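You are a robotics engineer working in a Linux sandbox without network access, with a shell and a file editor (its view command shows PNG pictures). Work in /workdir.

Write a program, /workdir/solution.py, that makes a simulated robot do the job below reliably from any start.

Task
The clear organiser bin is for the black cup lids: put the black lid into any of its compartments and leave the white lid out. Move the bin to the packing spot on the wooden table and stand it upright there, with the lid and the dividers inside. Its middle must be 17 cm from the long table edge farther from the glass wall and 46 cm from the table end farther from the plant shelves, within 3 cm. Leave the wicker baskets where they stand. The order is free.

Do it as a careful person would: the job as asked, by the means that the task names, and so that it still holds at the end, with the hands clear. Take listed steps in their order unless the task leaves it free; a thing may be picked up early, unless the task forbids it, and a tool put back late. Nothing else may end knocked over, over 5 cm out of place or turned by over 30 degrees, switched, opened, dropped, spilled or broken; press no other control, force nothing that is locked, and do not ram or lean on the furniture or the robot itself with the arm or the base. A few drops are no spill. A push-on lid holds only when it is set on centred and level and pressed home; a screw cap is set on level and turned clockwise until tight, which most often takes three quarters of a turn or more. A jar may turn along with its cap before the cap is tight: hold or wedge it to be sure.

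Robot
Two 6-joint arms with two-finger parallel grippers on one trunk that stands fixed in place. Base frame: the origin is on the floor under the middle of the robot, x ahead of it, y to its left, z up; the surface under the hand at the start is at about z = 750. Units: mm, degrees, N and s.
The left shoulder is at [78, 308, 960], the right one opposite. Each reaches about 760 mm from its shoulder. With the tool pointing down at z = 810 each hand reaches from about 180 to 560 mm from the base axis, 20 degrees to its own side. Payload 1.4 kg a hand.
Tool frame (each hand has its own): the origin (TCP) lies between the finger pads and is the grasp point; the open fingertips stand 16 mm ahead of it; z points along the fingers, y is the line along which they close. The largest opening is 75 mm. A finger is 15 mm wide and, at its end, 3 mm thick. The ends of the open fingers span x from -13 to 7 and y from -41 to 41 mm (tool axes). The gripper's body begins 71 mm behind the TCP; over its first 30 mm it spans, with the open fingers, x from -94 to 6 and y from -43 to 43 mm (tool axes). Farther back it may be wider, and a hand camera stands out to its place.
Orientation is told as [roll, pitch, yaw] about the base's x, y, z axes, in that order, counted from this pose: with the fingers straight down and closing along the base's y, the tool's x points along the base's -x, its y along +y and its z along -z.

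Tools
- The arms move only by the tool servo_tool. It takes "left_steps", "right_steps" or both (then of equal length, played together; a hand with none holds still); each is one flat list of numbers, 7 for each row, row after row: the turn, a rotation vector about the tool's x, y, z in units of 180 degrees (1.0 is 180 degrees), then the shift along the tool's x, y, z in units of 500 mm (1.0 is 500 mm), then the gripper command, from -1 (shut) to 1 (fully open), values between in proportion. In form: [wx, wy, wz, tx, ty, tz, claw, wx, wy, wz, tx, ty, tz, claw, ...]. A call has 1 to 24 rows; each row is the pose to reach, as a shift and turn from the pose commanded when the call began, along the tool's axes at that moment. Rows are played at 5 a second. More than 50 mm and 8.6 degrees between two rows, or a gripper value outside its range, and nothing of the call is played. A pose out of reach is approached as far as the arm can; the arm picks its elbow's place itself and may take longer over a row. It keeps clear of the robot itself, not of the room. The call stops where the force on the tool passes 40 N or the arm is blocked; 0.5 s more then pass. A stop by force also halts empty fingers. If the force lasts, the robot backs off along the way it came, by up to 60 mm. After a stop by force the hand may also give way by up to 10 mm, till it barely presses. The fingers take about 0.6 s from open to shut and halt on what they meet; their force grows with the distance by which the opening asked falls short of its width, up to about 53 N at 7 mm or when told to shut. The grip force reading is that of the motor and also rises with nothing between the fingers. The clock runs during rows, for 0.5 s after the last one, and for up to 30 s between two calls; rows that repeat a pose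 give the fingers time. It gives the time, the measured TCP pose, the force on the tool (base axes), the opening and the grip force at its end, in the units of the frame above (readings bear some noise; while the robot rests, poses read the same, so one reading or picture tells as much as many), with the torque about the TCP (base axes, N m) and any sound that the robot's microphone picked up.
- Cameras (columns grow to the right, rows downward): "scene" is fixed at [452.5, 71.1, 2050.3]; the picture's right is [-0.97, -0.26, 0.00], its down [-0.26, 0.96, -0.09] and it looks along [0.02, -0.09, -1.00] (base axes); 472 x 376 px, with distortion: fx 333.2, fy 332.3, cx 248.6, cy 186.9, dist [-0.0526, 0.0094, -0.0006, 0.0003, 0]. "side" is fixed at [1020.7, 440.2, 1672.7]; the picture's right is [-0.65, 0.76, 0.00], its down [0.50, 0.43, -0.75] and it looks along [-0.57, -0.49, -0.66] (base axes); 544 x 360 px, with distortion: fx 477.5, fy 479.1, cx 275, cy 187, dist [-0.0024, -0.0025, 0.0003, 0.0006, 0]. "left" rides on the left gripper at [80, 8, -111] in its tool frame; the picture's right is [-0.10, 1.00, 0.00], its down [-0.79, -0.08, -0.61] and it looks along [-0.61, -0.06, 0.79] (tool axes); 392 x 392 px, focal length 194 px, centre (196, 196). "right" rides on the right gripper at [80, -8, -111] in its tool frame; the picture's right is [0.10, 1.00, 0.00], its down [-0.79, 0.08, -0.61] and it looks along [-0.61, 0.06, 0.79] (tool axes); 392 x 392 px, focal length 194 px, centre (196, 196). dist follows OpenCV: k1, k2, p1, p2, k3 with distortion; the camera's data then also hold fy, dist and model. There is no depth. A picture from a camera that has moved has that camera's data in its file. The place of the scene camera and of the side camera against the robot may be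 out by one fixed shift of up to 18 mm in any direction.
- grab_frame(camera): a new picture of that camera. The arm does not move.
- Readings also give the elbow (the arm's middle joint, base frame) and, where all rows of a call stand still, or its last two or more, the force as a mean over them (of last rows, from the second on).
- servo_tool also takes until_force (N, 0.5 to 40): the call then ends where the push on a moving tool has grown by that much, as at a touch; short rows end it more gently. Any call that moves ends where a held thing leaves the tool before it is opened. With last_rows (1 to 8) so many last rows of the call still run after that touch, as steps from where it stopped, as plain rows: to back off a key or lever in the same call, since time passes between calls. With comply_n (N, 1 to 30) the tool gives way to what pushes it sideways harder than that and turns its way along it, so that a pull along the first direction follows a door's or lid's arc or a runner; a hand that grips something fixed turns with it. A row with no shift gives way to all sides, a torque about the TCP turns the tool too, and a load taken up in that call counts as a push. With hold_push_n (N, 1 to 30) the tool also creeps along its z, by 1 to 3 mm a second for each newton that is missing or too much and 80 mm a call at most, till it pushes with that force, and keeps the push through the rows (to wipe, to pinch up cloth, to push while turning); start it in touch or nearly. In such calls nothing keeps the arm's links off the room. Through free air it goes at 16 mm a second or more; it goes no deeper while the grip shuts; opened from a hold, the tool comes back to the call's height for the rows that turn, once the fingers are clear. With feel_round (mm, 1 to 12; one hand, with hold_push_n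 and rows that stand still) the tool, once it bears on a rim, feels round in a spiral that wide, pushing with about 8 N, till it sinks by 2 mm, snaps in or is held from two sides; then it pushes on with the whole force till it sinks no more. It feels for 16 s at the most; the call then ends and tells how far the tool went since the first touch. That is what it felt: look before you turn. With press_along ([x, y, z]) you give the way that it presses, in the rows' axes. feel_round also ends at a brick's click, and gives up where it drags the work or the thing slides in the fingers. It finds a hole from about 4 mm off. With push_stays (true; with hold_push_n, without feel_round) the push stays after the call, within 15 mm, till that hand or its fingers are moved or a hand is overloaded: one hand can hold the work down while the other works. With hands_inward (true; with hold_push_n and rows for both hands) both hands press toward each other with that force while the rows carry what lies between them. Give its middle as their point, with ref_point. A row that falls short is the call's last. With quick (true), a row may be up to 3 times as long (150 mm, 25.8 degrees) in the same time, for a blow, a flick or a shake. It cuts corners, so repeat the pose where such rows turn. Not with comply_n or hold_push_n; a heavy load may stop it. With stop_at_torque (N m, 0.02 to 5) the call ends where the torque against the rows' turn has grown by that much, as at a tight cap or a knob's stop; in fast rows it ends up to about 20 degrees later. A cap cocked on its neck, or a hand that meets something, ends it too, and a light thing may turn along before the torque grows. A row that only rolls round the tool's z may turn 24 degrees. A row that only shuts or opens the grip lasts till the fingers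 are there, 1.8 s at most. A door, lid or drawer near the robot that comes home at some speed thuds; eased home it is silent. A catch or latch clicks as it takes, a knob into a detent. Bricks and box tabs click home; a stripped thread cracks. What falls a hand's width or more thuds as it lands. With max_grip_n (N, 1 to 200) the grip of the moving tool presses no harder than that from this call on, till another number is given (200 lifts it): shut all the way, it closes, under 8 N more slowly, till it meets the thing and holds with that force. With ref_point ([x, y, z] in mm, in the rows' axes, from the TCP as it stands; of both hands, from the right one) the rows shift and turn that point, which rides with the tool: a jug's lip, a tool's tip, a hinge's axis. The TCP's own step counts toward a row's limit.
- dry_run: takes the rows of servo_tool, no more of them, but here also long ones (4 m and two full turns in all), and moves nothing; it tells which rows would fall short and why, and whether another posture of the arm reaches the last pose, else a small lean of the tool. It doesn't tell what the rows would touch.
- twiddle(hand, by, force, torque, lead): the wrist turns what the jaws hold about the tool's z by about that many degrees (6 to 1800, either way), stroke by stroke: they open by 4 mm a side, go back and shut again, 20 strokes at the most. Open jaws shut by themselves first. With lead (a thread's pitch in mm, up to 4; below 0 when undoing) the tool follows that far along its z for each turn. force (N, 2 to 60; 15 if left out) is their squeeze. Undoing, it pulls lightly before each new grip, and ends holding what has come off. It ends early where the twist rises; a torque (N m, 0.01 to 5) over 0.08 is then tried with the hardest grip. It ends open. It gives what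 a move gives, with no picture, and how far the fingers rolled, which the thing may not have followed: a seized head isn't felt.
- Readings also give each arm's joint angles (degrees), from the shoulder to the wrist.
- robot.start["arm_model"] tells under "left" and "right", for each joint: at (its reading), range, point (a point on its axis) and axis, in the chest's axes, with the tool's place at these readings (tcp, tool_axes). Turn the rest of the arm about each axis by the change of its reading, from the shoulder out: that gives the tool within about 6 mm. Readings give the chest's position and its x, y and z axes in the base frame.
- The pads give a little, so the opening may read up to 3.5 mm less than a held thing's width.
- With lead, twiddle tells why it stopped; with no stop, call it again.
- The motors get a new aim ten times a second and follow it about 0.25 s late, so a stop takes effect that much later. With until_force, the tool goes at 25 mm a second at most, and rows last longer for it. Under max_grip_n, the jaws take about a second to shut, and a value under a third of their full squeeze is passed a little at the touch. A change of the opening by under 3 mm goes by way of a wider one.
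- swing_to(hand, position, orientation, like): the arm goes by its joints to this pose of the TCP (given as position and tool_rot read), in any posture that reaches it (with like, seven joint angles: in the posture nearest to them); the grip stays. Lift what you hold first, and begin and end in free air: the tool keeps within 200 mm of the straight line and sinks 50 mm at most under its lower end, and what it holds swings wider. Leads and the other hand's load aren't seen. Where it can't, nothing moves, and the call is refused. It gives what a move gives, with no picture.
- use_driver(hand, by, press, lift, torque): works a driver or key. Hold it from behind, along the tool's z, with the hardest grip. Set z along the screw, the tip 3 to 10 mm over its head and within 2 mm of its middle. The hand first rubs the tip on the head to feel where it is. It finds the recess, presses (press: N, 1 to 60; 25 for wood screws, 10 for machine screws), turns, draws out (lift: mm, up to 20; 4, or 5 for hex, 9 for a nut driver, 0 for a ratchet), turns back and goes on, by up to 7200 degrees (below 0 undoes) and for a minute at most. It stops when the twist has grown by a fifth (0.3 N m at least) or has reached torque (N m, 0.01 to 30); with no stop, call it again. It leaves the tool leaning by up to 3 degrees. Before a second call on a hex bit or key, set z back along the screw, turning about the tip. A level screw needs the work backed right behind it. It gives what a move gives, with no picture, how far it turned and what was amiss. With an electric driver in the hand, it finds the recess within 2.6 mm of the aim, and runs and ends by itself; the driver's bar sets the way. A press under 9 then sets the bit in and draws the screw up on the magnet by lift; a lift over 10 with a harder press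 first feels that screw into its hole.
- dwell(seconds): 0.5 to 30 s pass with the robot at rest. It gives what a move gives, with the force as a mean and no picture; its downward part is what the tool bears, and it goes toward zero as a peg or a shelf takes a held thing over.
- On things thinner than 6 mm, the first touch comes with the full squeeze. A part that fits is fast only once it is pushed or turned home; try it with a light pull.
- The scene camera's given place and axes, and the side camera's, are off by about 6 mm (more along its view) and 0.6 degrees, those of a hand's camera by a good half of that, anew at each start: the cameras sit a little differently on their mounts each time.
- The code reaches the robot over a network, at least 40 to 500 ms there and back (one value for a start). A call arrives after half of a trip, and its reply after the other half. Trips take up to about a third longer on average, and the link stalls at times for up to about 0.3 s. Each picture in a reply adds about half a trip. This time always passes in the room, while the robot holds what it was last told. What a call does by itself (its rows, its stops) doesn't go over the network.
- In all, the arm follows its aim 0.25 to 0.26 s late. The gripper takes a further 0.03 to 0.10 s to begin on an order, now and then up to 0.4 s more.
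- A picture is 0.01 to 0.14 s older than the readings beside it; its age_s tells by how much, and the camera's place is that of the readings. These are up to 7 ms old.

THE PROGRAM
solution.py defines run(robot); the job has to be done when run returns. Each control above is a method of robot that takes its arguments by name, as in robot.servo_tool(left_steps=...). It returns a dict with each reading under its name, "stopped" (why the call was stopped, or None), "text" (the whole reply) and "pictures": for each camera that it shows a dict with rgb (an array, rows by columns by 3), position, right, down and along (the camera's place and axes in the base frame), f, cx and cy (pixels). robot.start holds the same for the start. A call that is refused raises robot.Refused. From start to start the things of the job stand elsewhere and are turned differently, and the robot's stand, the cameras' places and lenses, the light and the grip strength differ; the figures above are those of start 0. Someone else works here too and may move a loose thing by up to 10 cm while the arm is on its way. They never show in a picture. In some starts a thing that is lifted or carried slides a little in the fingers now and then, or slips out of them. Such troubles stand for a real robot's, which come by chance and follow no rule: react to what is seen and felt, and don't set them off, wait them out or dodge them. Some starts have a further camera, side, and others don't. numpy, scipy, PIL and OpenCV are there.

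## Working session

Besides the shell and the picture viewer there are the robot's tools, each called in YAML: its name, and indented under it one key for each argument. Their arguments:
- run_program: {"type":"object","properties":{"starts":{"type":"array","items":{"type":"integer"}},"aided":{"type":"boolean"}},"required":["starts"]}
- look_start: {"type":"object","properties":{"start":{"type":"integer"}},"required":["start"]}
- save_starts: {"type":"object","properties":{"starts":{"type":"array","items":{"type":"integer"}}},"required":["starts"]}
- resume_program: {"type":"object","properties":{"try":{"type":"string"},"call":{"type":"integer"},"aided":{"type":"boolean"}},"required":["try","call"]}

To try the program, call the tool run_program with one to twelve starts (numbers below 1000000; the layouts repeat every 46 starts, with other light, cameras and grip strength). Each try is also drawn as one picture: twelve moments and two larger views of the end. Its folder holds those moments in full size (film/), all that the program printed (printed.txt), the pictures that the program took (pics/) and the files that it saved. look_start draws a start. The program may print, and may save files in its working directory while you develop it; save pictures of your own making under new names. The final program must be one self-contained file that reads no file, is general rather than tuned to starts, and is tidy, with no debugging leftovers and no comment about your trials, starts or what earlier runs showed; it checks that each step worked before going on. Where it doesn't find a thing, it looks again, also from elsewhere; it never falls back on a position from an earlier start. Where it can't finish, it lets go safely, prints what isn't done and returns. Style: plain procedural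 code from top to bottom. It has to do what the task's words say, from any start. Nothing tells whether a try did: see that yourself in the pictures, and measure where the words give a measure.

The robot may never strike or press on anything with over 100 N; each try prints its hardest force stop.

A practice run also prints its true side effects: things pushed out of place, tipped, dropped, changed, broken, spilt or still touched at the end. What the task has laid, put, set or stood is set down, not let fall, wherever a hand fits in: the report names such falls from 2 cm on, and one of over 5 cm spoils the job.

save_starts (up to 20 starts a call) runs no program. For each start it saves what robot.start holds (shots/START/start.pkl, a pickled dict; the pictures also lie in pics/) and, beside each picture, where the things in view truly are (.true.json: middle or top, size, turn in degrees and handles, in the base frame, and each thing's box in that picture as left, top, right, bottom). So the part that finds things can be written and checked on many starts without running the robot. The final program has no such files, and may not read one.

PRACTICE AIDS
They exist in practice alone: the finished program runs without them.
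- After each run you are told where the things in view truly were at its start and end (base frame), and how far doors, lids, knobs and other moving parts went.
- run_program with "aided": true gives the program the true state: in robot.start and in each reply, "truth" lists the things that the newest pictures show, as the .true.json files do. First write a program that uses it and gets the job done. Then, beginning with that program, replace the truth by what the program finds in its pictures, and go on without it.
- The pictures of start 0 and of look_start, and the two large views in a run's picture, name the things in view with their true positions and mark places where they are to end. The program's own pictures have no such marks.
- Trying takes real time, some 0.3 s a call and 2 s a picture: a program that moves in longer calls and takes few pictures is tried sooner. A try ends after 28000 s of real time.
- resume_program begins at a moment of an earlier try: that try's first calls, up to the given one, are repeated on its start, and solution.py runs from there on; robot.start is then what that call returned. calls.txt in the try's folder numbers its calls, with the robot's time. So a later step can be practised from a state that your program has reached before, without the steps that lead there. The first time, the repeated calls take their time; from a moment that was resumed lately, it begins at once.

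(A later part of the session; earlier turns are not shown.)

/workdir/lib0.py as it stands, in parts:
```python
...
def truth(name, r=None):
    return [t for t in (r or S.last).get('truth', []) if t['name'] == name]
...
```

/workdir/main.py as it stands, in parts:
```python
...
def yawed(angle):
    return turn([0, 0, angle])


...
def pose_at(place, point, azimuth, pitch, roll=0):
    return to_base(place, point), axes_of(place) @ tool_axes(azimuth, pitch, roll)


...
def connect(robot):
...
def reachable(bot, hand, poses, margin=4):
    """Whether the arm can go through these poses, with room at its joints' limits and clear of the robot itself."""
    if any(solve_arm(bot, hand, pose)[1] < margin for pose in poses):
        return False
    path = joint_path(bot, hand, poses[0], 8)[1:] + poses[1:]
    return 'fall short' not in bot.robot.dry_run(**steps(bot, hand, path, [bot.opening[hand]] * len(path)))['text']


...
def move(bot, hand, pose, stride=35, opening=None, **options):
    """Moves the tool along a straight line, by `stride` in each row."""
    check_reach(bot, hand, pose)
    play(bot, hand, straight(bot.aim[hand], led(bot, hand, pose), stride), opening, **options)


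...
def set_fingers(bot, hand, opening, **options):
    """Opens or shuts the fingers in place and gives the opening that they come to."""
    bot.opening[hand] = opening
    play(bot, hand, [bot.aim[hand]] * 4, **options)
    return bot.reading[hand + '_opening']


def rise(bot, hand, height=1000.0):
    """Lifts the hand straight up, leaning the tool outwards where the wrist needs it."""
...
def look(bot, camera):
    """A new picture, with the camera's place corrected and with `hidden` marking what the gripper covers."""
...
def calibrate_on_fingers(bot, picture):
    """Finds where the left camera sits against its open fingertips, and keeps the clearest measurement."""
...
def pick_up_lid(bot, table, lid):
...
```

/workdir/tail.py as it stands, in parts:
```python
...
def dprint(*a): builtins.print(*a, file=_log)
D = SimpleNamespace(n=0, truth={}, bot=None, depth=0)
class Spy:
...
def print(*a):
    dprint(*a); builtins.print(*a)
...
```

```bash
cd /workdir && sed -n 420,1000p main.py
```

```text
    patches = [contour[:, 0] for contour in cv2.findContours(wood, cv2.RETR_EXTERNAL, cv2.CHAIN_APPROX_NONE)[0]
               if cv2.contourArea(contour) > 900]
    if not patches:
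        raise Setback('the table is not in view')
    pixels = np.vstack(patches)
    inside = np.all((pixels > 2) & (pixels < np.array(wood.shape[::-1]) - 3), 1)
    return on_level(picture, pixels, TABLE_Z), inside


def outermost_edge(points, real, azimuth):
    """The side of a border that faces away from `azimuth`: its points and the length over which it is seen."""
    depth, along = (points @ yawed(azimuth)).T[:2]
    on_edge = real & (depth < np.percentile(depth, 1) + 18)
    return points[on_edge], 20 * len(set(along[on_edge] // 20))


def find_near_edge(picture):
    """The yaw of the table and the distance of its near edge from the robot."""
    points, real = table_border(picture)
    yaw = max(np.arange(-60, 60.5, 0.5), key=lambda azimuth: len(outermost_edge(points, real, azimuth)[0]))
    edge, length = outermost_edge(points, real, yaw)
    if length < 250:
        raise Setback('the near edge of the table is not in view')
    depth, along = (edge @ yawed(yaw)).T[:2]
    yaw -= np.degrees(np.polyfit(along, depth, 1)[0])
    return yaw, np.median(edge @ yawed(yaw)[:, 0]) - EDGE_ROUNDING


def find_right_end(picture, yaw, near):
    """Where the right end of the table lies along the table's y, or None."""
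    points, real = table_border(picture)
    nearby = np.abs(points @ yawed(yaw)[:, 0] - near - 300) < 350
    if not nearby.any():
        return None
    edge, length = outermost_edge(points[nearby], real[nearby], yaw + 90)
    return np.median(edge @ yawed(yaw)[:, 1]) - EDGE_ROUNDING if length >= 160 else None


# ---------------------------------------------------------------- finding the bin

def search_bin(picture, around, reach, yaws):
    """The place within `reach` where the bin's straight edges best match the bright lines of the picture."""
    image, step, rim = shade(picture, 2), 4, 50
    ticks = step * np.arange(-reach // step - rim, reach // step + rim + 1)
    grid = np.stack(np.meshgrid(ticks, ticks, [0], indexing='ij'), -1)[:, :, 0]
    best, place = -np.inf, None
    for yaw in yaws:
        centre, score = np.r_[around[:5], around[5] + yaw], 0
        for middle, axis, length in BIN_BARS:
            view = sample(image, project(picture, to_base(centre, grid + middle)))
            line = view - (np.roll(view, 2, 1 - axis) + np.roll(view, -2, 1 - axis)) / 2
            line = cv2.blur(np.clip(np.nan_to_num(line), -0.15, 0.15), np.roll([1, length // step], axis))
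            score = score + cv2.dilate(line, np.ones((3, 3)))[rim:-rim, rim:-rim] * np.sqrt(length)
        score = cv2.blur(score, (3, 3))
        if score.max() > best:
            offset = grid[rim:-rim, rim:-rim].reshape(-1, 3)[score.argmax()]
            best, place = score.max(), np.r_[to_base(centre, offset), centre[3:]]
    return place


def fit_bin(picture, guess, reach, spread):
    """The bin's place within about `reach` of `guess`, or None. `spread` is the doubt in height and in tilt."""
    image = shade(picture, 2)
    points, directions = points_along(BIN_EDGES + [np.array(line) * [1, -1, 1] for line in BIN_EDGES], 10)
    distances = np.linalg.norm(to_base(guess, points) - picture['position'], axis=1)
    widths = np.maximum(2, 4.5 * picture['f'] / distances)[:, None, None]

    def outline(place):
        pixels = project(picture, to_base(place, points))
        return pixels, across(project(picture, to_base(place, points + directions)) - pixels)

    def bright_line(pixels, normals):
        a, b = sample(image, pixels - widths * normals), sample(image, pixels + widths * normals)
        return sample(image, pixels) - 0.75 * np.maximum(a, b) - 0.25 * np.minimum(a, b)

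    place, matched, in_view = fit_outline(outline, bright_line, guess, [30, 30, spread[0], spread[1], spread[1], 5],
                                          (12, 9, 6, 4, 3, 2, 2), 0.03, level_shifts(reach, 20))
    lengthwise = np.abs(directions[:, 1]) > 0.7
    clear = all(matched[part].sum() > max(10, 0.5 * in_view[part].sum()) for part in (lengthwise, ~lengthwise))
    return place if clear else None


def find_bin(picture, around, reach, turned, spread=(4, 0.3)):
    """The upright bin's place within `reach` and `turned` degrees of `around`, or None."""
    upright = np.r_[around[:2], TABLE_Z, 0, 0, around[5]]
    return fit_bin(picture, search_bin(picture, upright, reach, np.arange(-turned, turned + 1, 4)), 0, spread)


def follow_bin(picture, box, reach=0):
    """The bin's place as the readings of the arm that took the picture have it, their errors included."""
    seen = fit_bin(picture, box, reach, (12, 3))
    if seen is None or np.linalg.norm(seen[:3] - box[:3]) > 25 + reach:
        raise Setback('the bin is not where it was')
    return seen


# ---------------------------------------------------------------- finding the lid

def lid_rings(count):
    angles = np.linspace(0, 2 * np.pi, count, endpoint=False)
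    return np.array([np.c_[radius * np.cos(angles), radius * np.sin(angles), z + 0 * angles] for radius, z in LID_PROFILE])


def lid_silhouette(picture, place, rings=lid_rings(72)):
    """Pixels round the lid with their outward normals."""
    pixels = project(picture, to_base(place, rings))
    normals = across(np.roll(pixels[1], -1, 0) - np.roll(pixels[1], 1, 0))
    normals *= np.sign(np.sum(normals * (pixels[1] - pixels[1].mean(0))))
    return pixels[np.sum(pixels * normals, -1).argmax(0), np.arange(len(normals))], normals


def lid_shade(picture, warmth=0, floor=0):
    """A picture in which the black lid is dark, with its small glints removed.

    `warmth` sets wood and wicker off from the lid's grey reflections, and `floor` evens out what is dark.
    """
    red, _, blue = np.float32(picture['rgb']).transpose(2, 0, 1)
    image = cv2.morphologyEx(red + warmth * np.maximum(red - blue, 0), cv2.MORPH_OPEN, np.ones((3, 3)))
    return shade(dict(picture, rgb=image[..., None] + floor), 0)


def fit_lid(picture, guess, reach, spread):
    """The lid's place within about `reach` of `guess`, or None. `spread` is the doubt in x, y, z and tilt."""
    place, matched, in_view = fit_outline(
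        lambda values: lid_silhouette(picture, values), brightening(lid_shade(picture, 2, 50)), guess,
        [*spread, spread[-1], 0.01], (12, 8, 5, 3, 2, 2), 0.07, level_shifts(reach, 12))
    return place if matched.sum() > max(16, 0.55 * in_view.sum()) else None


def find_lid(picture, table, heights, least):
    """The place on the table where a ring of the lid's size is darkest against what is round it, or None.

    The lid's flat top may mirror a lamp, so only its rim counts. A full match scores 1; it must pass `least`.
    """
    image, step = lid_shade(picture), 4
    grid = np.stack(np.meshgrid(np.arange(-60, 860, step), np.arange(-60, 1420, step), [0], indexing='ij'), -1)[:, :, 0]
    best, lid = least, None
    for z in heights:
        points = to_base(np.r_[table[:2], z, table[3:]], grid)
        view, score = sample(image, project(picture, points + [0, 0, LID_HEIGHT / 3])), 0
        for angle in range(0, 360, 15):
            shifts = np.int32(np.round(np.outer([39, 44, 54, 59], yawed(angle)[0, :2]) / step))
            views = [np.roll(view, shift, (0, 1)) for shift in shifts]
            score = score + np.tanh(np.nan_to_num(np.minimum(*views[2:]) - np.minimum(*views[:2])) / 0.3) / 24
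        score = np.where(grid[..., 0] > 0, cv2.blur(score, (3, 3)), 0)
        if score.max() > best:
            best, lid = score.max(), np.r_[points.reshape(-1, 3)[score.argmax()], 0, 0, table[5]]
    return lid


def find_cover_edge(picture, lid):
    """How far the lid's middle lies behind the near edge of the basket's cover, and that edge's yaw; or None.

    The edge juts out a little over the basket's white lining, the first whitish line in front of the lid.
    """
    whiteness = shade(picture, 2) - 0.7 * shade(picture, 0)
    depths, yaws = np.arange(-20.0, 200), lid[5] + np.arange(-12, 13)
    grid = np.stack(np.meshgrid(-depths, np.arange(-200, 201, 5), [-COVER_THICKNESS], indexing='ij'), -1)[:, :, 0]
    beside_lid = np.linalg.norm(grid, axis=2) > LID_RADIUS + 12
    scores = []
    for yaw in yaws:
        view = np.where(beside_lid, sample(whiteness, project(picture, to_base(np.r_[lid[:5], yaw], grid))), np.nan)
        score = np.clip(np.nan_to_num(view[4:] - view[:-4]), -0.4, 0.4).sum(1)
        scores.append(np.convolve(score, [0.25, 0.5, 0.25], 'same'))
    scores = np.array(scores)
    clear = np.flatnonzero(scores.max(0) > 2.4)
    if len(clear) == 0:
        return None
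    nearest = scores[:, :clear[0] + 22]
    row, column = np.unravel_index(nearest.argmax(), nearest.shape)
    return depths[2 + column] + 3, yaws[row]


# ---------------------------------------------------------------- the table and the bin

def survey(bot):
    """Clears the view and gives the place of the table's near right corner."""
    for hand in SIDES:
        rise(bot, hand)
    bot.table_yaw, near = find_near_edge(look(bot, 'scene'))
    for hand in SIDES:
        park(bot, hand)
    picture = look(bot, 'scene')
    middle = np.r_[yawed(bot.table_yaw) @ [near + 350, -200, TABLE_Z], 0, 0, bot.table_yaw]
    box = find_bin(picture, middle, 450, 24, (10, 0.3))
    if box is None:
        box = look_for_bin(bot, middle)
    else:
        correction = np.array([0, 0, TABLE_Z - box[2]])
        bot.camera_shift['scene'] += correction
        picture['position'] += correction
        box[:3] += correction
    yaw, near = find_near_edge(picture)
    end = find_right_end(picture, yaw, near)
    if end is None:
        end = right_end_from_hand(bot, box, yaw, near)
    return np.r_[yawed(yaw) @ [near, end, TABLE_Z], 0, 0, yaw]


def look_for_bin(bot, around):
    """Looks over the table with the right hand for a bin that the scene camera does not show."""
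    for aside in (0, -250, 250):
        box = find_bin(look_towards(bot, 'right', to_base(around, [0, aside, 0])), around, 450, 32, (12, 3))
        if box is not None:
            return np.r_[box[:2], TABLE_Z, 0, 0, box[5]]
    raise Setback('the bin is nowhere in view')


def right_end_from_hand(bot, box, yaw, near):
    """Looks at the table's end together with the bin, whose known place corrects that of the hand's camera."""
    for aside in (200, 300, 100):
        picture = look_towards(bot, 'right', to_base(box, [0, -aside, 0]))
        seen = fit_bin(picture, box, 40, (12, 3))
        if seen is not None:
            correction = axes_of(box) @ axes_of(seen).T
            end = find_right_end(dict(picture, position=to_base(box, to_local(seen, picture['position'])),
                                      **{name: correction @ picture[name] for name in VIEW_AXES}), yaw, near)
            if end is not None:
                return end
    raise Setback('the end of the table is not in view')


def wall_grasp(box, roll, height=0, pitch=85):
    return pose_at(box, [-122, 0, 60 + height], 0, pitch, roll)


def clear_of_robot(spot, shift):
    """The spot, turned as far as needed for the bin to stay clear of the robot's plate, which may overhang the table."""
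    spot = spot.copy()
    corners = np.array([(-124, 172, 0), (-120, 184, 0), (-112, 190, 0)])
    while abs(spot[5]) > 2 and to_base(spot, corners * [1, np.sign(spot[5]), 1])[:, 0].min() + shift < PLATE_FRONT + 15:
        spot[5] -= np.sign(spot[5])
    return spot


def slide_bin(bot, box, spot):
    """Pinches the bin's low wall with the right hand and slides the bin to the spot."""
    def margin(roll):
        poses = [wall_grasp(place, roll, height) for place in (box, clear_of_robot(spot, 0)) for height in (0, 70)]
        return min(solve_arm(bot, 'right', pose)[1] for pose in poses)

    roll = max((90, -90), key=margin)
    views = [wall_grasp(box, roll, 170, pitch) for pitch in (75, 65, 55)]
    swing(bot, 'right', first_reachable(bot, 'right', views, 'the bin'), 60)
    seen = follow_bin(look(bot, 'right'), box, 40)
    move(bot, 'right', wall_grasp(seen, roll, 70))
    seen = follow_bin(look(bot, 'right'), seen)
    spot = clear_of_robot(spot, seen[0] - box[0])
    move(bot, 'right', wall_grasp(seen, roll), 15)
    bot.holds_bin = True
    if not 1 < set_fingers(bot, 'right', 0) < 9:
        raise Setback("the fingers missed the bin's wall")
    for stroke in range(4):
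        now = find_bin(look(bot, 'scene'), box, 130, 12)
        if now is None and stroke > 0:
            break
        box = box if now is None else now
        if np.linalg.norm(box[:2] - spot[:2]) < 5:
            break
        position, axes = bot.aim['right'] if stroke else tool_pose(bot, 'right')
        rotation = yawed(0 if stroke else spot[5] - box[5])
        goal = np.r_[spot[:2], 0] + rotation @ (position - np.r_[box[:2], 0]), rotation @ axes
        if not reachable(bot, 'right', [goal], 0.5):
            raise Setback('the right hand cannot follow the bin to its spot')
        play(bot, 'right', straight(bot.aim['right'], goal, 15))
        if bot.reading['right_opening'] < 1:
            raise Setback('the bin slipped out of the fingers')
        box = spot
    let_go_of_bin(bot)


def let_go_of_bin(bot):
    bot.holds_bin = False
    play(bot, 'right', straight(bot.aim['right'], tool_pose(bot, 'right'), 10))
    set_fingers(bot, 'right', 40)
    move(bot, 'right', backed(tool_pose(bot, 'right'), 60), 20)


# ---------------------------------------------------------------- the lid

def look_for_lid(bot, table, box):
    """Looks into the bin and over the table with the left hand for a lid that the scene camera does not show."""
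    for point in (box[:3], *to_base(table, [(300, along, 0) for along in (700, 950, 1200)])):
        lid = find_lid(look_towards(bot, 'left', point), table, [TABLE_Z, TABLE_Z + COVER_HEIGHT], 0.7)
        if lid is not None:
            return lid
    raise Setback('the black lid is nowhere in view')


def inspect_lid(bot, table, lid):
    """Looks at the lid from above with the left hand.

    Gives its place, turned as the cover's edge in front of it, and how far its middle lies behind that edge.
    """
    views = [backed(pose_at(lid, [0, 0, 0], azimuth, pitch, 90), distance)
             for pitch, distance in ((60, 160), (50, 170), (70, 150), (40, 180)) for azimuth in (0, 20, 40)]
    swing(bot, 'left', first_reachable(bot, 'left', views, 'a view of the lid'), FULL_OPENING)
    picture = look(bot, 'left')
    lid = find_lid(picture, table, TABLE_Z + np.arange(-30, 136, 15), 0.75)
    if lid is not None:
        lid = fit_lid(picture, lid, 12, (20, 20, 20, 3))
    if lid is None:
        raise Setback('the left hand does not see the black lid')
    edge = find_cover_edge(picture, lid)
    if edge is None:
        raise Setback("the left hand does not see the basket's edge")
    return np.r_[lid[:5], edge[1]], edge[0]


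def follow_lid(bot, lid, spread=(8, 8, 8, 1.5)):
    """The lid's place from a new picture of the left hand."""
    now = fit_lid(look(bot, 'left'), lid, 12 * (spread[0] // 6), spread)
    if now is None or np.linalg.norm(now[:2] - lid[:2]) > 2.2 * spread[0]:
        raise Setback('the lid is not where it was')
    return now


def hook_pose(lid, pitch, slack=0.0, height=0.0):
    """The shut hand's pose when it reaches over the lid, with its fingertips `slack` behind it."""
    axes = tool_axes(0, pitch, 90)
    tip = [LID_PROFILE[-1][0] + 3 + 9 / np.tan(np.radians(pitch - 10)) + slack, 0, 9 + height]
    return pose_at(lid, tip - FINGERTIP * axes[:, 2] + 2 * axes[:, 0], 0, pitch, 90)


def drag_lid(bot, lid, behind_edge):
    """Hooks the fingertips behind the lid and draws it forward till it overhangs the cover's edge."""
    way = behind_edge - OVERHANG_DEPTH
    for pitch in (55, 65, 50, 75, 45, 40, 35):
        if reachable(bot, 'left', [hook_pose(lid, pitch, *point) for point in ((-20, 45), (8, 16), (8, 0), (-way, 0))], 2):
            break
    else:
        raise Setback('the left hand cannot reach behind the lid')
    swing(bot, 'left', hook_pose(lid, pitch, -20, 45), 0)
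    lid = follow_lid(bot, lid, (12, 12, 12, 2.5))
    for height in (16, 0):
        move(bot, 'left', hook_pose(lid, pitch, 6, height), 8)
        lid = follow_lid(bot, lid, (7, 7, 3, 1))
    goal, hook = to_base(lid, [(-way, 0, 0), (6, 0, 0)])
    for _ in range(10):
        rest, slack = -to_local(lid, goal)[0], to_local(lid, hook)[0]
        if rest < 3 or slack < -25:
            break
        stroke = min(25, rest)
        move(bot, 'left', hook_pose(lid, pitch, slack - stroke), 6)
        hook = to_base(lid, [slack - stroke, 0, 0])
        lid = follow_lid(bot, np.r_[to_base(lid, [min(0, 3 + max(0, slack) - stroke), 0, 0]), lid[3:]], (10, 8, 3, 1))
    move(bot, 'left', hook_pose(lid, pitch, 3), 6)
    move(bot, 'left', hook_pose(lid, pitch, 0, 45), 12)
    return lid


def pinch_pose(lid, grip, below=5.0, tipped=0.0, opening=FULL_OPENING):
    """The hand's pose with its lower finger `below` the lid's overhang.

    With `tipped` the finger has raised the lid's rim by that angle, and has slid a little farther under it.
    """
    axes, heading, up = tool_axes(grip.azimuth, grip.pitch, 90), yawed(grip.azimuth)[:, 0], np.array([0, 0, 1.0])
    pitch, angle = np.radians([grip.pitch, tipped])
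    depth = LID_RADIUS - grip.inset * heading[0]
    tip = np.array([-grip.inset, 0, 0]) - (depth * np.tan(pitch) + below) * up
    tip += 2 * LID_RADIUS * ((1 - np.cos(angle)) * heading + np.sin(angle) * up) + 6 * (angle / pitch) ** 3 * axes[:, 2]
    upwards = np.sin(pitch) * heading + np.cos(pitch) * up
    return pose_at(lid, tip - FINGERTIP * axes[:, 2] + opening / 2 * upwards - axes[:, 0], grip.azimuth, grip.pitch, 90)


def pinch_approach(lid, grip):
    """The poses by which the lower finger comes down in front of the lid and goes under it."""
    before = backed(pinch_pose(lid, grip, 8), 48)
    return [raised(before, 55), before, backed(pinch_pose(lid, grip, 6), 15), pinch_pose(lid, grip)]


def choose_grip(bot, lid, behind_edge):
    """The straightest and flattest way under the lid that the arm has room for."""
    for azimuth, pitch in [(0, 20), (0, 25), (15, 25), (30, 25), (0, 35), (15, 35), (30, 35), (45, 25), (45, 35), (15, 45),
                           (30, 45), (45, 45), (60, 35), (45, 52), (30, 52)]:
        grip = SimpleNamespace(azimuth=azimuth, pitch=pitch, inset=behind_edge + 7 + 8 * np.sin(np.radians(azimuth)))
        poses = pinch_approach(lid, grip)
        if reachable(bot, 'left', poses + [raised(pose, -4) for pose in poses], 3):
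            return grip
    raise Setback('the left hand cannot reach under the lid')


def pinch_lid(bot, lid, behind_edge):
    """Brings the lower finger under the overhang, tips the lid up till it lies on that finger, and shuts the hand."""
    grip = choose_grip(bot, lid, behind_edge)
    swing(bot, 'left', pinch_approach(lid, grip)[0], FULL_OPENING)
    lid = follow_lid(bot, lid, (12, 12, 12, 2.5))
    try:
        for stage, stride in ((1, 20), (2, 8), (3, 4)):
            move(bot, 'left', pinch_approach(lid, grip)[stage], stride)
            lid = follow_lid(bot, lid)
    except Setback:
        play(bot, 'left', straight(bot.aim['left'], pinch_approach(lid, grip)[1], 8))
        raise
    arc = [pinch_pose(lid, grip, 0, share * (grip.pitch - 2), FULL_OPENING - share * (FULL_OPENING - 28))
           for share in np.arange(1, 11) / 10]
    play(bot, 'left', [led(bot, 'left', pose) for pose in arc], 28)
    set_fingers(bot, 'left', 0, max_grip_n=30)
    check_lid_held(bot)
    move(bot, 'left', raised(tool_pose(bot, 'left'), 50), 12)
    check_lid_held(bot)


def pick_up_lid(bot, table, lid):
    for _ in range(4):
        lid, behind_edge = inspect_lid(bot, table, lid)
        if behind_edge < OVERHANG_DEPTH + 6:
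            bot.lid_source = lid
            return pinch_lid(bot, lid, behind_edge)
        lid = drag_lid(bot, lid, behind_edge)
    raise Setback('the lid does not come to the edge')


def holds_lid(bot):
    return bot.opening['left'] == 0 and 6 < bot.reading['left_opening'] < 26


def check_lid_held(bot):
    if not holds_lid(bot):
        raise Setback('the lid is not in the fingers')


def lid_sag(bot):
    """By how much the held lid hangs below the line of the fingers: the more it does, the farther they shut."""
    angles = np.arange(40, -1, -1)
    widths = LID_HEIGHT * np.cos(np.radians(angles)) - (LID_RADIUS - LID_PROFILE[-1][0]) * np.sin(np.radians(angles))
    return np.interp(bot.reading['left_opening'] + 0.7, widths, angles)


def lid_in_hand(bot, picture):
    """How the lid is held: its sag, its offset to the side and how far its rim reaches behind the TCP.

    The hand's camera sees the lid edge-on; the offset that covers its dark pixels best is taken.
    """
    (position, axes), sag, width = tool_pose(bot, 'left'), lid_sag(bot), bot.reading['left_opening']
    depth = GRIP_DEPTH + 0.8 * LID_HEIGHT * np.sin(np.radians(sag))
    rings = (lid_rings(24).reshape(-1, 3) + [LID_RADIUS, 0, 0])[:, [1, 2, 0]] @ turn([sag, 0, 0]).T

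    def silhouette(offset):
        hull = cv2.convexHull(np.int32(16 * project(picture, position + (rings + [offset, -width / 2 - 1, -depth]) @ axes.T)))
        return cv2.fillConvexPoly(np.zeros(picture['hidden'].shape, np.uint8), hull, 1, shift=4) > picture['hidden']

    light = np.float32(cv2.medianBlur(picture['rgb'].max(2), 5))
    nearby = cv2.dilate(np.uint8(silhouette(-8)), np.ones((41, 41))) > picture['hidden']
    darkness = np.clip(4 * (0.75 - light / np.percentile(light[nearby], 65)), -1, 1)
    offset = max(range(-36, 16), key=lambda offset: darkness[silhouette(offset)].sum() - 0.05 * (offset + 8) ** 2)
    return SimpleNamespace(sag=sag, offset=offset, depth=depth, width=width)


def leaning_pose(stand, hold, height=0.0, share=None):
    """The hand's pose when the held lid stands on its far edge, `height` above `stand`.

    With `share` the grip is loose and the lid has sunk that much of its way down, with its rim sliding along
    the lower finger to the tip.
    """
    pitch = RELEASE_PITCH - hold.sag / 2
    lean, depth, opening = pitch + hold.sag, hold.depth, hold.width
    if share is not None:
        pitch, lean = pitch + share * (LAST_PITCH - pitch), lean + share * (LAST_LEAN - lean)
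        depth, opening = depth - share ** 2 * (depth + FINGERTIP), LOOSE_OPENING
    rim = 2 * LID_RADIUS * turn([0, lean, 0]) @ [-1, 0, 0] + [0, -hold.offset, height]
    return pose_at(stand, rim + tool_axes(0, pitch, 90) @ [0, opening / 2, depth], 0, pitch, 90)


def lay_lid_down(bot, stand, hold):
    """Stands the lid on its far edge, loosens the grip, and lowers the near edge till it slides off the finger."""
    move(bot, 'left', leaning_pose(stand, hold, 15), 15)
    check_lid_held(bot)
    move(bot, 'left', leaning_pose(stand, hold, -4), 5)
    set_fingers(bot, 'left', LOOSE_OPENING)
    arc = [leaning_pose(stand, hold, 0, share) for share in np.arange(1, 15) / 14]
    play(bot, 'left', [led(bot, 'left', pose) for pose in arc])
    move(bot, 'left', backed(arc[-1], 20), 5)
    move(bot, 'left', raised(backed(arc[-1], 35), 50), 20)


def stand_in_bin(box, compartment, azimuth):
    """Where the lid's far edge is to meet the floor of a front compartment."""
    point = np.array([-62, compartment, BIN_FLOOR]) + yawed(azimuth) @ [34, 0, 0]
    return np.r_[to_base(box, point), box[3:5], box[5] + azimuth]


def choose_compartment(bot, box, hold):
    """The first front compartment that the arm has room for, and the direction in which the hand goes into it."""
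    for compartment in (124, 2, -120):
        for azimuth in (-10, -20, 0, -32):
            stand = stand_in_bin(box, compartment, azimuth)
            poses = [leaning_pose(stand, hold, height) for height in (190, 80, -15)]
            last = leaning_pose(stand - [8, 0, 0, 0, 0, 0], hold, -8, 1)
            if reachable(bot, 'left', poses + [last, backed(last, 35)], 6):
                return compartment, azimuth
    raise Setback('the left hand cannot reach into the bin')


def put_lid_in_bin(bot, box):
    """Carries the lid over the bin and lays it down in a front compartment."""
    rise(bot, 'left', 1020)
    hold = lid_in_hand(bot, look(bot, 'left'))
    swing(bot, 'left', leaning_pose(stand_in_bin(box, *choose_compartment(bot, box, hold)), hold, 190))
    box = follow_bin(look(bot, 'left'), box, 40)
    way_in = choose_compartment(bot, box, hold)
    move(bot, 'left', leaning_pose(stand_in_bin(box, *way_in), hold, 150), 20)
    for height in (80, 35):
        check_lid_held(bot)
        picture = look(bot, 'left')
        box, hold = follow_bin(picture, box), lid_in_hand(bot, picture)
        move(bot, 'left', leaning_pose(stand_in_bin(box, *way_in), hold, height), 20)
    check_lid_held(bot)
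    lay_lid_down(bot, stand_in_bin(box, *way_in), lid_in_hand(bot, look(bot, 'left')))


def put_lid_back(bot):
    """Lays the held lid down on the cover that it was taken from."""
    rise(bot, 'left', 1020)
    hold = lid_in_hand(bot, look(bot, 'left'))
    stand = np.r_[to_base(bot.lid_source, [75, 0, 0]), bot.lid_source[3:]]
    swing(bot, 'left', leaning_pose(stand, hold, 60))
    lay_lid_down(bot, stand, hold)


# ---------------------------------------------------------------- the job

def next_step(bot, table, tolerance):
    """Looks at how things stand, notes what is still undone, and does it."""
    for hand in SIDES:
        park(bot, hand)
    picture, spot = look(bot, 'scene'), np.r_[to_base(table, SPOT), table[3:]]
    middle = np.r_[to_base(table, [300, 420, 0]), table[3:]]
    box = find_bin(picture, middle, 380, 32)
    if box is None:
        box = look_for_bin(bot, middle)
    if np.linalg.norm(box[:2] - spot[:2]) > tolerance:
        bot.undone = 'the bin is not on its spot'
        return slide_bin(bot, box, spot)
    bot.undone = 'the black lid is not in the bin'
    if not holds_lid(bot):
        lid = find_lid(picture, table, [TABLE_Z, TABLE_Z + COVER_HEIGHT], 0.6)
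        if lid is None:
            lid = look_for_lid(bot, table, box)
        if np.all(np.abs(to_local(box, lid[:3])[:2]) < [115, 185]):
            bot.undone = None
            return
        pick_up_lid(bot, table, np.r_[lid[:2], TABLE_Z + COVER_HEIGHT, lid[3:]])
    put_lid_in_bin(bot, box)


def attempt(step, bot, *arguments):
    """Runs a step and gives its result; after a setback the bin is let go and the result is None."""
    try:
        return step(bot, *arguments)
    except (Setback, bot.robot.Refused) as setback:
        print('Setback:', setback)
    if bot.holds_bin:
        attempt(let_go_of_bin, bot)


def run(robot):
    bot = connect(robot)
    calibrate_on_fingers(bot, robot.start['pictures']['left'])
    table = None
    for count in range(12):
        if table is None:
            table = attempt(survey, bot)
        else:
            attempt(next_step, bot, table, min(10 + count, 20))
        if bot.undone is None:
            print('Done: the bin stands on its spot with the black lid in it.')
            return
    if holds_lid(bot):
        attempt(put_lid_back, bot)
    for hand in SIDES:
        attempt(park, bot, hand)
    print('Not done:', bot.undone)
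```

```bash
cd /workdir && cat tail.py && cat x3.py && cat xc.py && cat mk.sh lg.sh && cat resume.py
```

```text
# ======== development wrapper ========
import pickle, time, sys
np.set_printoptions(linewidth=220, suppress=True, precision=1)
import builtins
_log = open('log.txt', 'w', buffering=1)
def dprint(*a): builtins.print(*a, file=_log)
D = SimpleNamespace(n=0, truth={}, bot=None, depth=0)
class Spy:
    def __init__(s, r): s.r = r; s.start = r.start; s.Refused = r.Refused; s.note(r.start)
    def note(s, rep):
        for t in rep.get('truth', []):
            k = t['name']
            if k == 'cup lid':
                if 'white' not in D.truth and t['centre'][2] < 800 or 'white' in D.truth and np.linalg.norm(np.array(t['centre']) - D.truth['white']['centre']) < 3: k = 'white'
                else: k = 'black'
            if k in ('black', 'clear organiser bin', 'large basket lid', 'large lidded basket'):
                o = D.truth.get(k)
                if o is None or np.linalg.norm(np.array(o['centre']) - t['centre']) > 1.5 or abs(o['tilt'] - t['tilt']) > 1: dprint('      TRUE', k, t['centre'], 'yaw', t['yaw'], 'tilt', t['tilt'], t.get('foot_top_z'))
                else: continue
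            D.truth[k] = t
    def servo_tool(s, **kw):
        rep = s.r.servo_tool(**kw); D.n += 1; h = 'left' if 'left_steps' in kw else 'right'
        dprint('%3d' % D.n, '%.0fs' % rep['time'], sys._getframe(2).f_code.co_name, h, len(kw[h + '_steps']) // 7, 'p', rep[h + '_position'], 'F', rep[h + '_wrist_force'], 'open', rep[h + '_opening'], rep[h + '_grasp_force'], 'q', np.round(np.array(rep[h + '_joint angles'])[JOINTS]).astype(int), rep['stopped'] or '', rep.get('sound') or '')
        return rep
    def grab_frame(s, camera):
        rep = s.r.grab_frame(camera=camera); D.n += 1; s.note(rep); D.rep = rep
        return rep
    def dry_run(s, **kw):
        rep = s.r.dry_run(**kw); D.n += 1
        if 'short' in rep['text']: dprint('%3d' % D.n, 'dry', sys._getframe(2).f_code.co_name, rep['text'][:150])
        return rep
    def swing_to(s, **kw):
        rep = s.r.swing_to(**kw); D.n += 1; dprint('%3d' % D.n, 'swing_to', kw['hand'], np.array(rep[kw['hand'] + '_position']) - kw['position'])
        return rep
    def __getattr__(s, k): return getattr(s.r, k)
def _wrap(name, show):
    f = globals()[name]
    def g(*a, **k):
        r = f(*a, **k); show(r, a); return r
    globals()[name] = g
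def _look(r, a):
    bot = a[0]; pickle.dump(dict(pic=r, cam=a[1], reading={k: v for k, v in bot.reading.items() if k != 'pictures'}, truth=dict(D.truth), mount={h: dict(m, rgb=np.zeros((392, 392, 0))) for h, m in bot.mount.items()}, shift=bot.camera_shift), open('g%03d_%s.pkl' % (D.n, a[1]), 'wb'))
def _say(name): return lambda r, a: dprint('    %d' % D.n, name, r)
def _moved(r, a):
    p = tool_pose(a[0], a[1]); dprint('        err', p[0] - a[2][0], turn_vector(p[1] @ a[2][1].T))
def _cal(r, a): dprint('    shift', a[0].camera_shift['left'], round(a[0].finger_match, 2))
_wrap('look', _look); _wrap('move', _moved); _wrap('swing', _moved); _wrap('calibrate_on_fingers', _cal)
for _n in ('fit_bin', 'clear_of_robot', 'fit_lid', 'find_lid', 'find_cover_edge', 'find_near_edge', 'find_right_end', 'survey', 'choose_grip', 'lid_in_hand', 'choose_compartment'): _wrap(_n, _say(_n))
def print(*a):
    dprint(*a); builtins.print(*a)
_run = run
def run(robot):
    _run(Spy(robot))

def pinch_pose(lid, grip, below=5.0, tipped=0.0, opening=FULL_OPENING, deeper=0.0):
    pitch = max(grip.pitch, tipped + 2)
    axes, heading, up = tool_axes(grip.azimuth, pitch, 90), yawed(grip.azimuth)[:, 0], np.array([0, 0, 1.0])
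    depth, angle = LID_RADIUS - grip.inset * heading[0], np.radians(tipped)
    rim = np.array([-grip.inset, 0, 0]) - depth * heading + 2 * LID_RADIUS * ((1 - np.cos(angle)) * heading + np.sin(angle) * up)
    length = depth / np.cos(np.radians(grip.pitch)) + deeper
    return pose_at(lid, rim - below * up + axes @ [-1, opening / 2, length - FINGERTIP], grip.azimuth, pitch, 90)

def pinch_lid(bot, lid, behind_edge):
    grip = choose_grip(bot, lid, behind_edge)
    swing(bot, 'left', pinch_approach(lid, grip)[0], FULL_OPENING)
    lid = follow_lid(bot, lid, (12, 12, 12, 2.5))
    for stage, stride in ((1, 20), (2, 8), (3, 4)):
        move(bot, 'left', pinch_approach(lid, grip)[stage], stride)
        lid = follow_lid(bot, lid)
    arc = [pinch_pose(lid, grip, 0, share * (grip.pitch - 2), FULL_OPENING - share * (FULL_OPENING - 28)) for share in np.arange(1, 11) / 10]
    play(bot, 'left', [led(bot, 'left', pose) for pose in arc], 28)
    look(bot, 'left')
    if DEEPER:
        arc = [pinch_pose(lid, grip, 0, a, 28) for a in np.linspace(grip.pitch - 2, 54, 11)[1:]]
        play(bot, 'left', [led(bot, 'left', pose) for pose in arc]); look(bot, 'left')
        move(bot, 'left', pinch_pose(lid, grip, 0, 54, 28, DEEPER), 4); look(bot, 'left')
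    set_fingers(bot, 'left', 0, max_grip_n=FORCE); look(bot, 'left')
    move(bot, 'left', raised(tool_pose(bot, 'left'), 40), 12); look(bot, 'left')
    return lid

def run(robot):
    bot = connect(Spy(robot)); calibrate_on_fingers(bot, robot.start['pictures']['left'])
    rise(bot, 'left'); t = D.truth['black']; yaw = t['yaw'] + 90
    table = np.r_[np.array(t['centre']) * [1, 1, 0] + [0, 0, 750] - yawed(yaw) @ [340, 880, 0], 0, 0, yaw]
    lid = None
    for k in range(4):
        t = D.truth['black']
        try:
            lid = pick_up_lid(bot, table, np.r_[t['centre'][:2], 853, 0, 0, yaw]); break
        except Setback as s: dprint('setback', s); rise(bot, 'left')
    if lid is None: return
    base = pose_at(lid, [20, 40, 125], 0, 54, 90); last = bot.reading['left_opening']; seq = [last]
    try:
        for k in range(14):
            move(bot, 'left', (base[0] + yawed(yaw) @ [0, 70 * (-1) ** k, 10 * (k % 3)], base[1]), 30)
            o = bot.reading['left_opening']; seq.append(o)
            if abs(o - last) > 0.5: look(bot, 'left'); last = o
    except Setback as s: seq.append(-1)
    look(bot, 'left')
    print('SEQ', seq)
DEEPER, FORCE = 20, 30
#!/bin/bash
cat main.py tail.py "$@" > solution.py
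#!/bin/bash
# lg.sh run from to : log lines between call numbers
awk -v a=$2 -v b=$3 '{ if ($1 ~ /^[0-9]+$/) n=$1; if (n>=a && n<=b) print }' runs/$1/log.txt | grep -v "shift" | sed -e 's/np.float64//g' -e 's/  */ /g' -e 's/\([0-9]\.[0-9]\)[0-9]*/\1/g' | awk '/^ err/{printf " %s",$0;next}{printf "\n%s",$0}' | cut -c1-210; echo

def resumed(robot, start, table=None):
    spy = Spy(robot); st = pickle.load(open('/workdir/shots/%d/start.pkl' % start, 'rb')); spy.start = st
    bot = connect(spy); calibrate_on_fingers(bot, st['pictures']['left'])
    bot.reading = robot.dwell(seconds=0.5)
    for h in SIDES: bot.aim[h] = tool_pose(bot, h); bot.opening[h] = FULL_OPENING if bot.reading[h + '_opening'] > 70 else bot.reading[h + '_opening']
    return bot
def resync(bot, hand, pose):
    like = np.insert(solve_arm(bot, hand, pose)[0], 2, 0)
    bot.reading = bot.robot.swing_to(hand=hand, position=pose[0].tolist(), orientation=Rotation.from_matrix(pose[1] @ TOOL_DOWN).as_euler('xyz', degrees=True).tolist(), like=like.tolist())
    bot.aim[hand] = pose; D.n += 1
    p = tool_pose(bot, hand); dprint('resync err', p[0] - pose[0], turn_vector(p[1] @ pose[1].T), bot.reading['text'][:300])
```

```bash
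cd /workdir && ls runs | tail -30 && for s in 9 12 14; do echo "== $s"; tail -n 14 runs/025_start$s/log.txt | cut -c1-200; done; grep -h SEQ runs/025_start*/log.txt
```

```text
021_start29
021_start32
021_start6
021_start9
022_start0
023_start0
024_start10
024_start11
024_start13
024_start14
024_start15
024_start2
024_start20
024_start21
024_start4
024_start5
024_start7
024_start8
025_start10
025_start12
025_start13
025_start14
025_start15
025_start2
025_start32
025_start4
025_start5
025_start7
025_start8
025_start9
== 9
 48 62s move left 5 p [243.5, 582.2, 986.4] F [1.6, 3.4, 1.9] open 15.7 31.3 q [-50 -18 128  33  88 -92]  
        err [ 4.7 -1.7  1.4] [ 0.5 -0.4 -0.2]
 49 64s move left 5 p [139.9, 684.2, 995.4] F [0.5, -6.1, -3.1] open 15.7 31.4 q [ -81   -5  115   39   71 -117]  
        err [0.1 1.3 0.4] [-0.1 -0.1  0.1]
 50 65s move left 5 p [239.7, 581.4, 974.5] F [0.7, 2.4, 2.3] open 15.7 31.3 q [-51 -17 130  32  88 -92]  
        err [ 0.9 -2.5 -0.5] [-0.2  0.2 -0.2]
 51 67s move left 5 p [138.6, 682.3, 985.4] F [-0.4, -5.4, -3.4] open 15.7 31.7 q [ -81   -5  118   36   71 -117]  
        err [-1.2 -0.6  0.4] [-0.1 -0.   0.1]
 52 69s move left 5 p [243.4, 583.5, 998.9] F [0.7, 2.6, 0.4] open 14.9 0.1 q [-51 -18 126  36  88 -92]  
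        err [ 4.6 -0.4  3.9] [ 0.3 -0.3 -0.2]
      TRUE black [247.0, 587.0, 878.0] yaw -29.0 tilt 162 [853.0, 902.0]
 54 70s move left 5 p [242.0, 582.8, 997.8] F [-0.3, 1.0, -0.2] open 0.1 30.8 q [-51 -18 126  36  88 -92] stopped in row 1 (left hand): the held thing left the tool; the commanded pose is now the meas
      TRUE black [243.0, 605.0, 863.0] yaw -10.0 tilt 180 [853.0, 872.0]
SEQ [16.1, 16.0, 16.0, 16.0, 16.0, 16.0, 15.7, 15.7, 15.7, 15.7, 15.7, 15.7, 14.9, -1]
== 12
      TRUE large basket lid [617.0, 301.0, 849.0] yaw -88.0 tilt 0 [845.0, 853.0]
      TRUE large lidded basket [615.0, 300.0, 797.0] yaw -88.0 tilt 0 [750.0, 845.0]
 45 50s pinch_lid left 10 p [549.9, 238.6, 917.6] F [-9.7, 1.6, -1.7] open 28.4 0.1 q [ 15  28  91  33  98 -78]  
      TRUE black [562.0, 245.0, 896.0] yaw -76.0 tilt 53 [853.0, 939.0]
 47 51s move left 6 p [558.7, 237.7, 900.1] F [-8.5, 1.2, 0.3] open 28.4 0.0 q [ 15  31  90  31  98 -79]  
        err [-1.2 -0.   1.5] [-0.1  0.2  0.3]
      TRUE black [563.0, 246.0, 895.0] yaw -80.0 tilt 49 [853.0, 936.0]
 49 54s set_fingers left 4 p [565.7, 237.2, 904.9] F [-2.3, 1.4, 0.6] open 16.1 27.7 q [ 15  31  90  29  98 -79]  
      TRUE black [565.0, 243.0, 899.0] yaw -83.0 tilt 60 [849.0, 949.0]
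 51 56s move left 5 p [566.0, 236.4, 944.4] F [-5.3, 1.2, -3.3] open 0.0 14.2 q [ 15  29  83  38  98 -79]  
        err [ 0.3 -0.8 -0.5] [ 0.2  0.3 -0.1]
      TRUE black [569.0, 231.0, 863.0] yaw -102.0 tilt 180 [853.0, 873.0]
 53 56s move left 4 p [566.5, 239.0, 945.2] F [-1.9, 0.3, -0.3] open 0.0 14.4 q [ 14  29  83  38  98 -79] stopped in row 1 (left hand): the held thing left the tool; the commanded pose is now the meas
SEQ [0.0, -1]
== 14
      TRUE black [567.0, 176.0, 873.0] yaw -92.0 tilt 13 [853.0, 893.0]
 33 41s pinch_lid left 10 p [560.7, 178.1, 950.9] F [-7.0, 1.6, -1.2] open 27.9 0.1 q [ 22  27  88  28 101 -67]  
      TRUE black [592.0, 176.0, 896.0] yaw -95.0 tilt 54 [853.0, 939.0]
 35 43s move left 7 p [572.7, 177.1, 927.3] F [-5.7, 1.9, -0.7] open 27.9 0.1 q [ 21  31  86  26 100 -68]  
        err [-0.5 -1.   0.5] [-0.  -0.1 -0.1]
      TRUE black [600.0, 175.0, 891.0] yaw -89.0 tilt 42 [853.0, 929.0]
 37 45s set_fingers left 4 p [580.5, 176.1, 935.2] F [0.3, -0.5, 1.0] open 18.0 28.4 q [ 21  31  86  25 101 -68]  
      TRUE black [604.0, 175.0, 896.0] yaw -87.0 tilt 54 [853.0, 940.0]
 39 47s move left 5 p [578.5, 176.9, 970.5] F [-2.8, 1.0, -3.3] open 18.4 0.1 q [ 21  30  80  33 101 -68]  
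        err [-2.   0.8 -4.7] [ 0.2  0.5 -0. ]
      TRUE black [634.0, 175.0, 882.0] yaw -97.0 tilt 149 [841.0, 923.0]
 41 49s move left 5 p [578.6, 179.4, 972.6] F [2.6, -0.4, -0.2] open 0.2 6.3 q [ 21  29  80  33 100 -68] stopped in row 1 (left hand): the held thing left the tool; the commanded pose is now the measu
      TRUE black [640.0, 187.0, 863.0] yaw -61.0 tilt 180 [853.0, 872.0]
SEQ [18.4, -1]
SEQ [16.4, 13.5, 13.5, 13.5, 13.5, 13.5, 13.5, 13.5, 13.5, 13.5, 13.5, 13.5, 13.5, 13.5, 13.4]
SEQ [0.0, -1]
SEQ [15.6, 15.2, 15.2, 15.2, 15.2, 15.1, 15.1, 15.1, 14.7, 14.2, 14.2, 14.2, 14.2, 14.2, 14.2]
SEQ [18.4, -1]
SEQ [16.0, 15.9, 15.4, 15.4, 15.4, 15.4, 15.4, 15.4, 15.4, 14.5, 14.5, 14.5, 14.5, 14.1, 14.1]
SEQ [16.0, 13.8, 13.1, 13.1, 13.1, 13.1, 13.1, 13.1, 13.1, 13.1, 13.1, 13.1, 13.1, 13.1, 13.1]
SEQ [15.9, 15.9, 15.7, 15.2, 15.2, 15.2, 15.1, 15.1, 15.1, 15.1, 15.1, 15.1, 15.1, 15.1, 15.1]
SEQ [15.2, 15.2, 15.2, 15.2, 15.2, 15.2, 15.2, 15.2, 15.2, 15.2, 15.2, 15.2, 15.2, 15.2, 15.2]
SEQ [16.0, 15.9, 15.9, 15.6, 15.6, 15.4, 14.1, 14.1, 14.1, 14.0, 14.1, 14.0, 14.0, 14.0, 14.1]
SEQ [16.1, 16.0, 16.0, 16.0, 16.0, 16.0, 15.7, 15.7, 15.7, 15.7, 15.7, 15.7, 14.9, -1]
```

```bash
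cd /workdir && cat showg.py t60.py sets.py util.py; ls runs/025_start9 | head -30
```

```text
import sys,glob
from util import *
sc=float(sys.argv[1]); n=int(sys.argv[2]); ims=[]
for pat in sys.argv[3:]:
    for f in sorted(glob.glob('runs/'+pat+'.pkl')):
        im=pickle.load(open(f,'rb'))['pic']['rgb']; im=np.uint8(255*(im/255.)**0.8)
        im=cv2.resize(im,None,fx=sc,fy=sc,interpolation=cv2.INTER_CUBIC)
        cv2.putText(im,f[5:-4],(5,18),0,0.5,(255,255,0),1); ims.append(im)
mont(ims,n,'v/a.png'); print(len(ims))
import sys,pickle,glob
from sets import *
exec(open('main.py').read())
from util import mont
ims=[]
want=sys.argv[1:]
for w in want:
    r,n=w.split('/')
    for f,cam,v in items('fit_lid',r):
        if 'g%03d'%int(n) not in f: continue
        g=pickle.load(open(f,'rb')); p=g['pic']; t=true_lid(g)
        im=cv2.resize(np.uint8(255*(p['rgb']/255.)**0.7),None,fx=4,fy=4,interpolation=cv2.INTER_CUBIC)
        if v is not None:
            for q in lid_silhouette(p,v)[0]: cv2.circle(im,tuple(np.int32(q*4+1.5)),2,(0,255,0),-1)
        c=np.int32(project(p,t[:3] if v is None else v[:3])*4); c=np.clip(c,300,1568-300)
        im=im[c[1]-300:c[1]+300,c[0]-300:c[0]+300].copy()
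        cv2.putText(im,w+' '+str(None if v is None else v.round()[:5])+str(t[:3]),(5,18),0,0.5,(255,255,0),1); ims.append(im)
mont(ims,3,'v/a.png')
import glob,pickle,re,os,numpy as np
def vec(s):
    s=s.strip()
    if s.startswith('None'): return None
    return np.array([float(x) for x in s.strip('[]').split()])
def items(name, runs='0*'):
    out=[]
    for d in sorted(glob.glob('runs/'+runs)):
        if not os.path.exists(d+'/log.txt'): continue
        seen={}
        for l in open(d+'/log.txt'):
            m=re.match(r'\s+(\d+) '+name+r' (None|\[[^\]]*\])',l)
            if m: seen[int(m.group(1))]=vec(m.group(2))
        for n,v in seen.items():
            for cam in ('left','right','scene'):
                f='%s/g%03d_%s.pkl'%(d,n,cam)
                if os.path.exists(f): out.append((f,cam,v))
    return out
def true_bin(g):
    t=g['truth'].get('clear organiser bin')
    return None if t is None else np.r_[t['centre'][:2],750,0,0,t['yaw']+90]
def true_lid(g):
    t=g['truth'].get('black')
    return None if t is None else np.r_[t['centre'][:2],t['centre'][2]-10,0,0,0]
import json,pickle,os,cv2,numpy as np
def load(s):
    st=pickle.load(open(f'shots/{s}/start.pkl','rb'))
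    T=[]
    for c in st['pictures']:
        T+=json.load(open(f'shots/{s}/pics/000_{c}.true.json'))['things']
    return st,T
def get(T,name,black=True):
    for t in T:
        if t['name']==name:
            if name=='cup lid' and (t['centre'][2]>800)!=black: continue
            return t
def project(p,P):
    d=np.asarray(P,float)-p['position']
    z=d@p['along']; z=np.where(z>1,z,np.nan)
    x=d@p['right']/z; y=d@p['down']/z
    if 'dist' in p:
        k1,k2,p1,p2,k3=p['dist']; r2=x*x+y*y
        g=1+k1*r2+k2*r2**2+k3*r2**3
        x,y=x*g+2*p1*x*y+p2*(r2+2*x*x), y*g+p1*(r2+2*y*y)+2*p2*x*y
    return np.stack([p['cx']+p['f']*x,p['cy']+p.get('fy',p['f'])*y],-1)
def tframe(T):
    b=get(T,'cup lid'); a=np.radians(b['yaw']+90)
    ex=np.array([np.cos(a),np.sin(a),0]); ey=np.array([-np.sin(a),np.cos(a),0])
    o=np.array([*b['centre'][:2],0])-340*ex-880*ey
    return o,ex,ey
def ortho(p,o,ex,ey,z,xr,yr,res):
    xs=np.arange(xr[1],xr[0],-res); ys=np.arange(yr[1],yr[0],-res)
    P=o+xs[:,None,None]*ex+ys[None,:,None]*ey+np.array([0,0,z])
    uv=np.nan_to_num(project(p,P),nan=-9).astype(np.float32)
    return cv2.remap(p['rgb'],uv[...,0],uv[...,1],cv2.INTER_CUBIC)
def mont(ims,n,fn):
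    H=max(i.shape[0] for i in ims);W=max(i.shape[1] for i in ims)
    ims=[cv2.copyMakeBorder(i,0,H-i.shape[0],0,W-i.shape[1],0) for i in ims]
    while len(ims)%n: ims.append(np.zeros_like(ims[0]))
    cv2.imwrite(fn,np.vstack([np.hstack(ims[i:i+n]) for i in range(0,len(ims),n)])[...,::-1])
calls.txt
film
film.png
g005_left.pkl
g008_left.pkl
g010_left.pkl
g012_left.pkl
g014_left.pkl
g016_left.pkl
g021_left.pkl
g024_left.pkl
g026_left.pkl
g028_left.pkl
g030_left.pkl
g032_left.pkl
g034_left.pkl
g036_left.pkl
g038_left.pkl
g040_left.pkl
g053_left.pkl
g055_left.pkl
log.txt
pics
printed.txt
solution.py
```

```bash
cd /workdir && cat > x4.py <<'EOF'

def run(robot):
    bot = connect(Spy(robot)); calibrate_on_fingers(bot, robot.start['pictures']['left'])
    rise(bot, 'left'); t = D.truth['black']; yaw = t['yaw'] + 90
    table = np.r_[np.array(t['centre']) * [1, 1, 0] + [0, 0, 750] - yawed(yaw) @ [340, 880, 0], 0, 0, yaw]
    ok = False
    for k in range(4):
        t = D.truth['black']
        try:
            pick_up_lid(bot, table, np.r_[t['centre'][:2], 853, 0, 0, yaw]); ok = True; break
        except Setback as s: dprint('setback', s); set_fingers(bot, 'left', 75); rise(bot, 'left')
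    if not ok: return
    lid = bot.lid_source
    for az, pitch in [(0, 0), (15, 0), (30, 0), (0, 10), (15, 10), (30, 10), (45, 0), (45, 10), (15, 20), (30, 20), (45, 20)]:
        base = pose_at(lid, [30, 40, 70], az, pitch, 90)
        if reachable(bot, 'left', [base] + [(base[0] + yawed(yaw) @ [0, d, 0], base[1]) for d in (-60, 60)], 1): break
    dprint('carry', az, pitch)
    last = bot.reading['left_opening']; seq = [last]
    try:
        for k in range(18):
            move(bot, 'left', (base[0] + yawed(yaw) @ [0, 60 * (-1) ** k, 10 * (k % 3)], base[1]), 30)
            o = bot.reading['left_opening']; seq.append(o)
            if abs(o - last) > 0.5: look(bot, 'left'); last = o
    except Setback as s: seq.append(-1)
    look(bot, 'left')
    print('SEQ', az, pitch, seq)
EOF
./mk.sh x4.py
```

```text
(no output)
```

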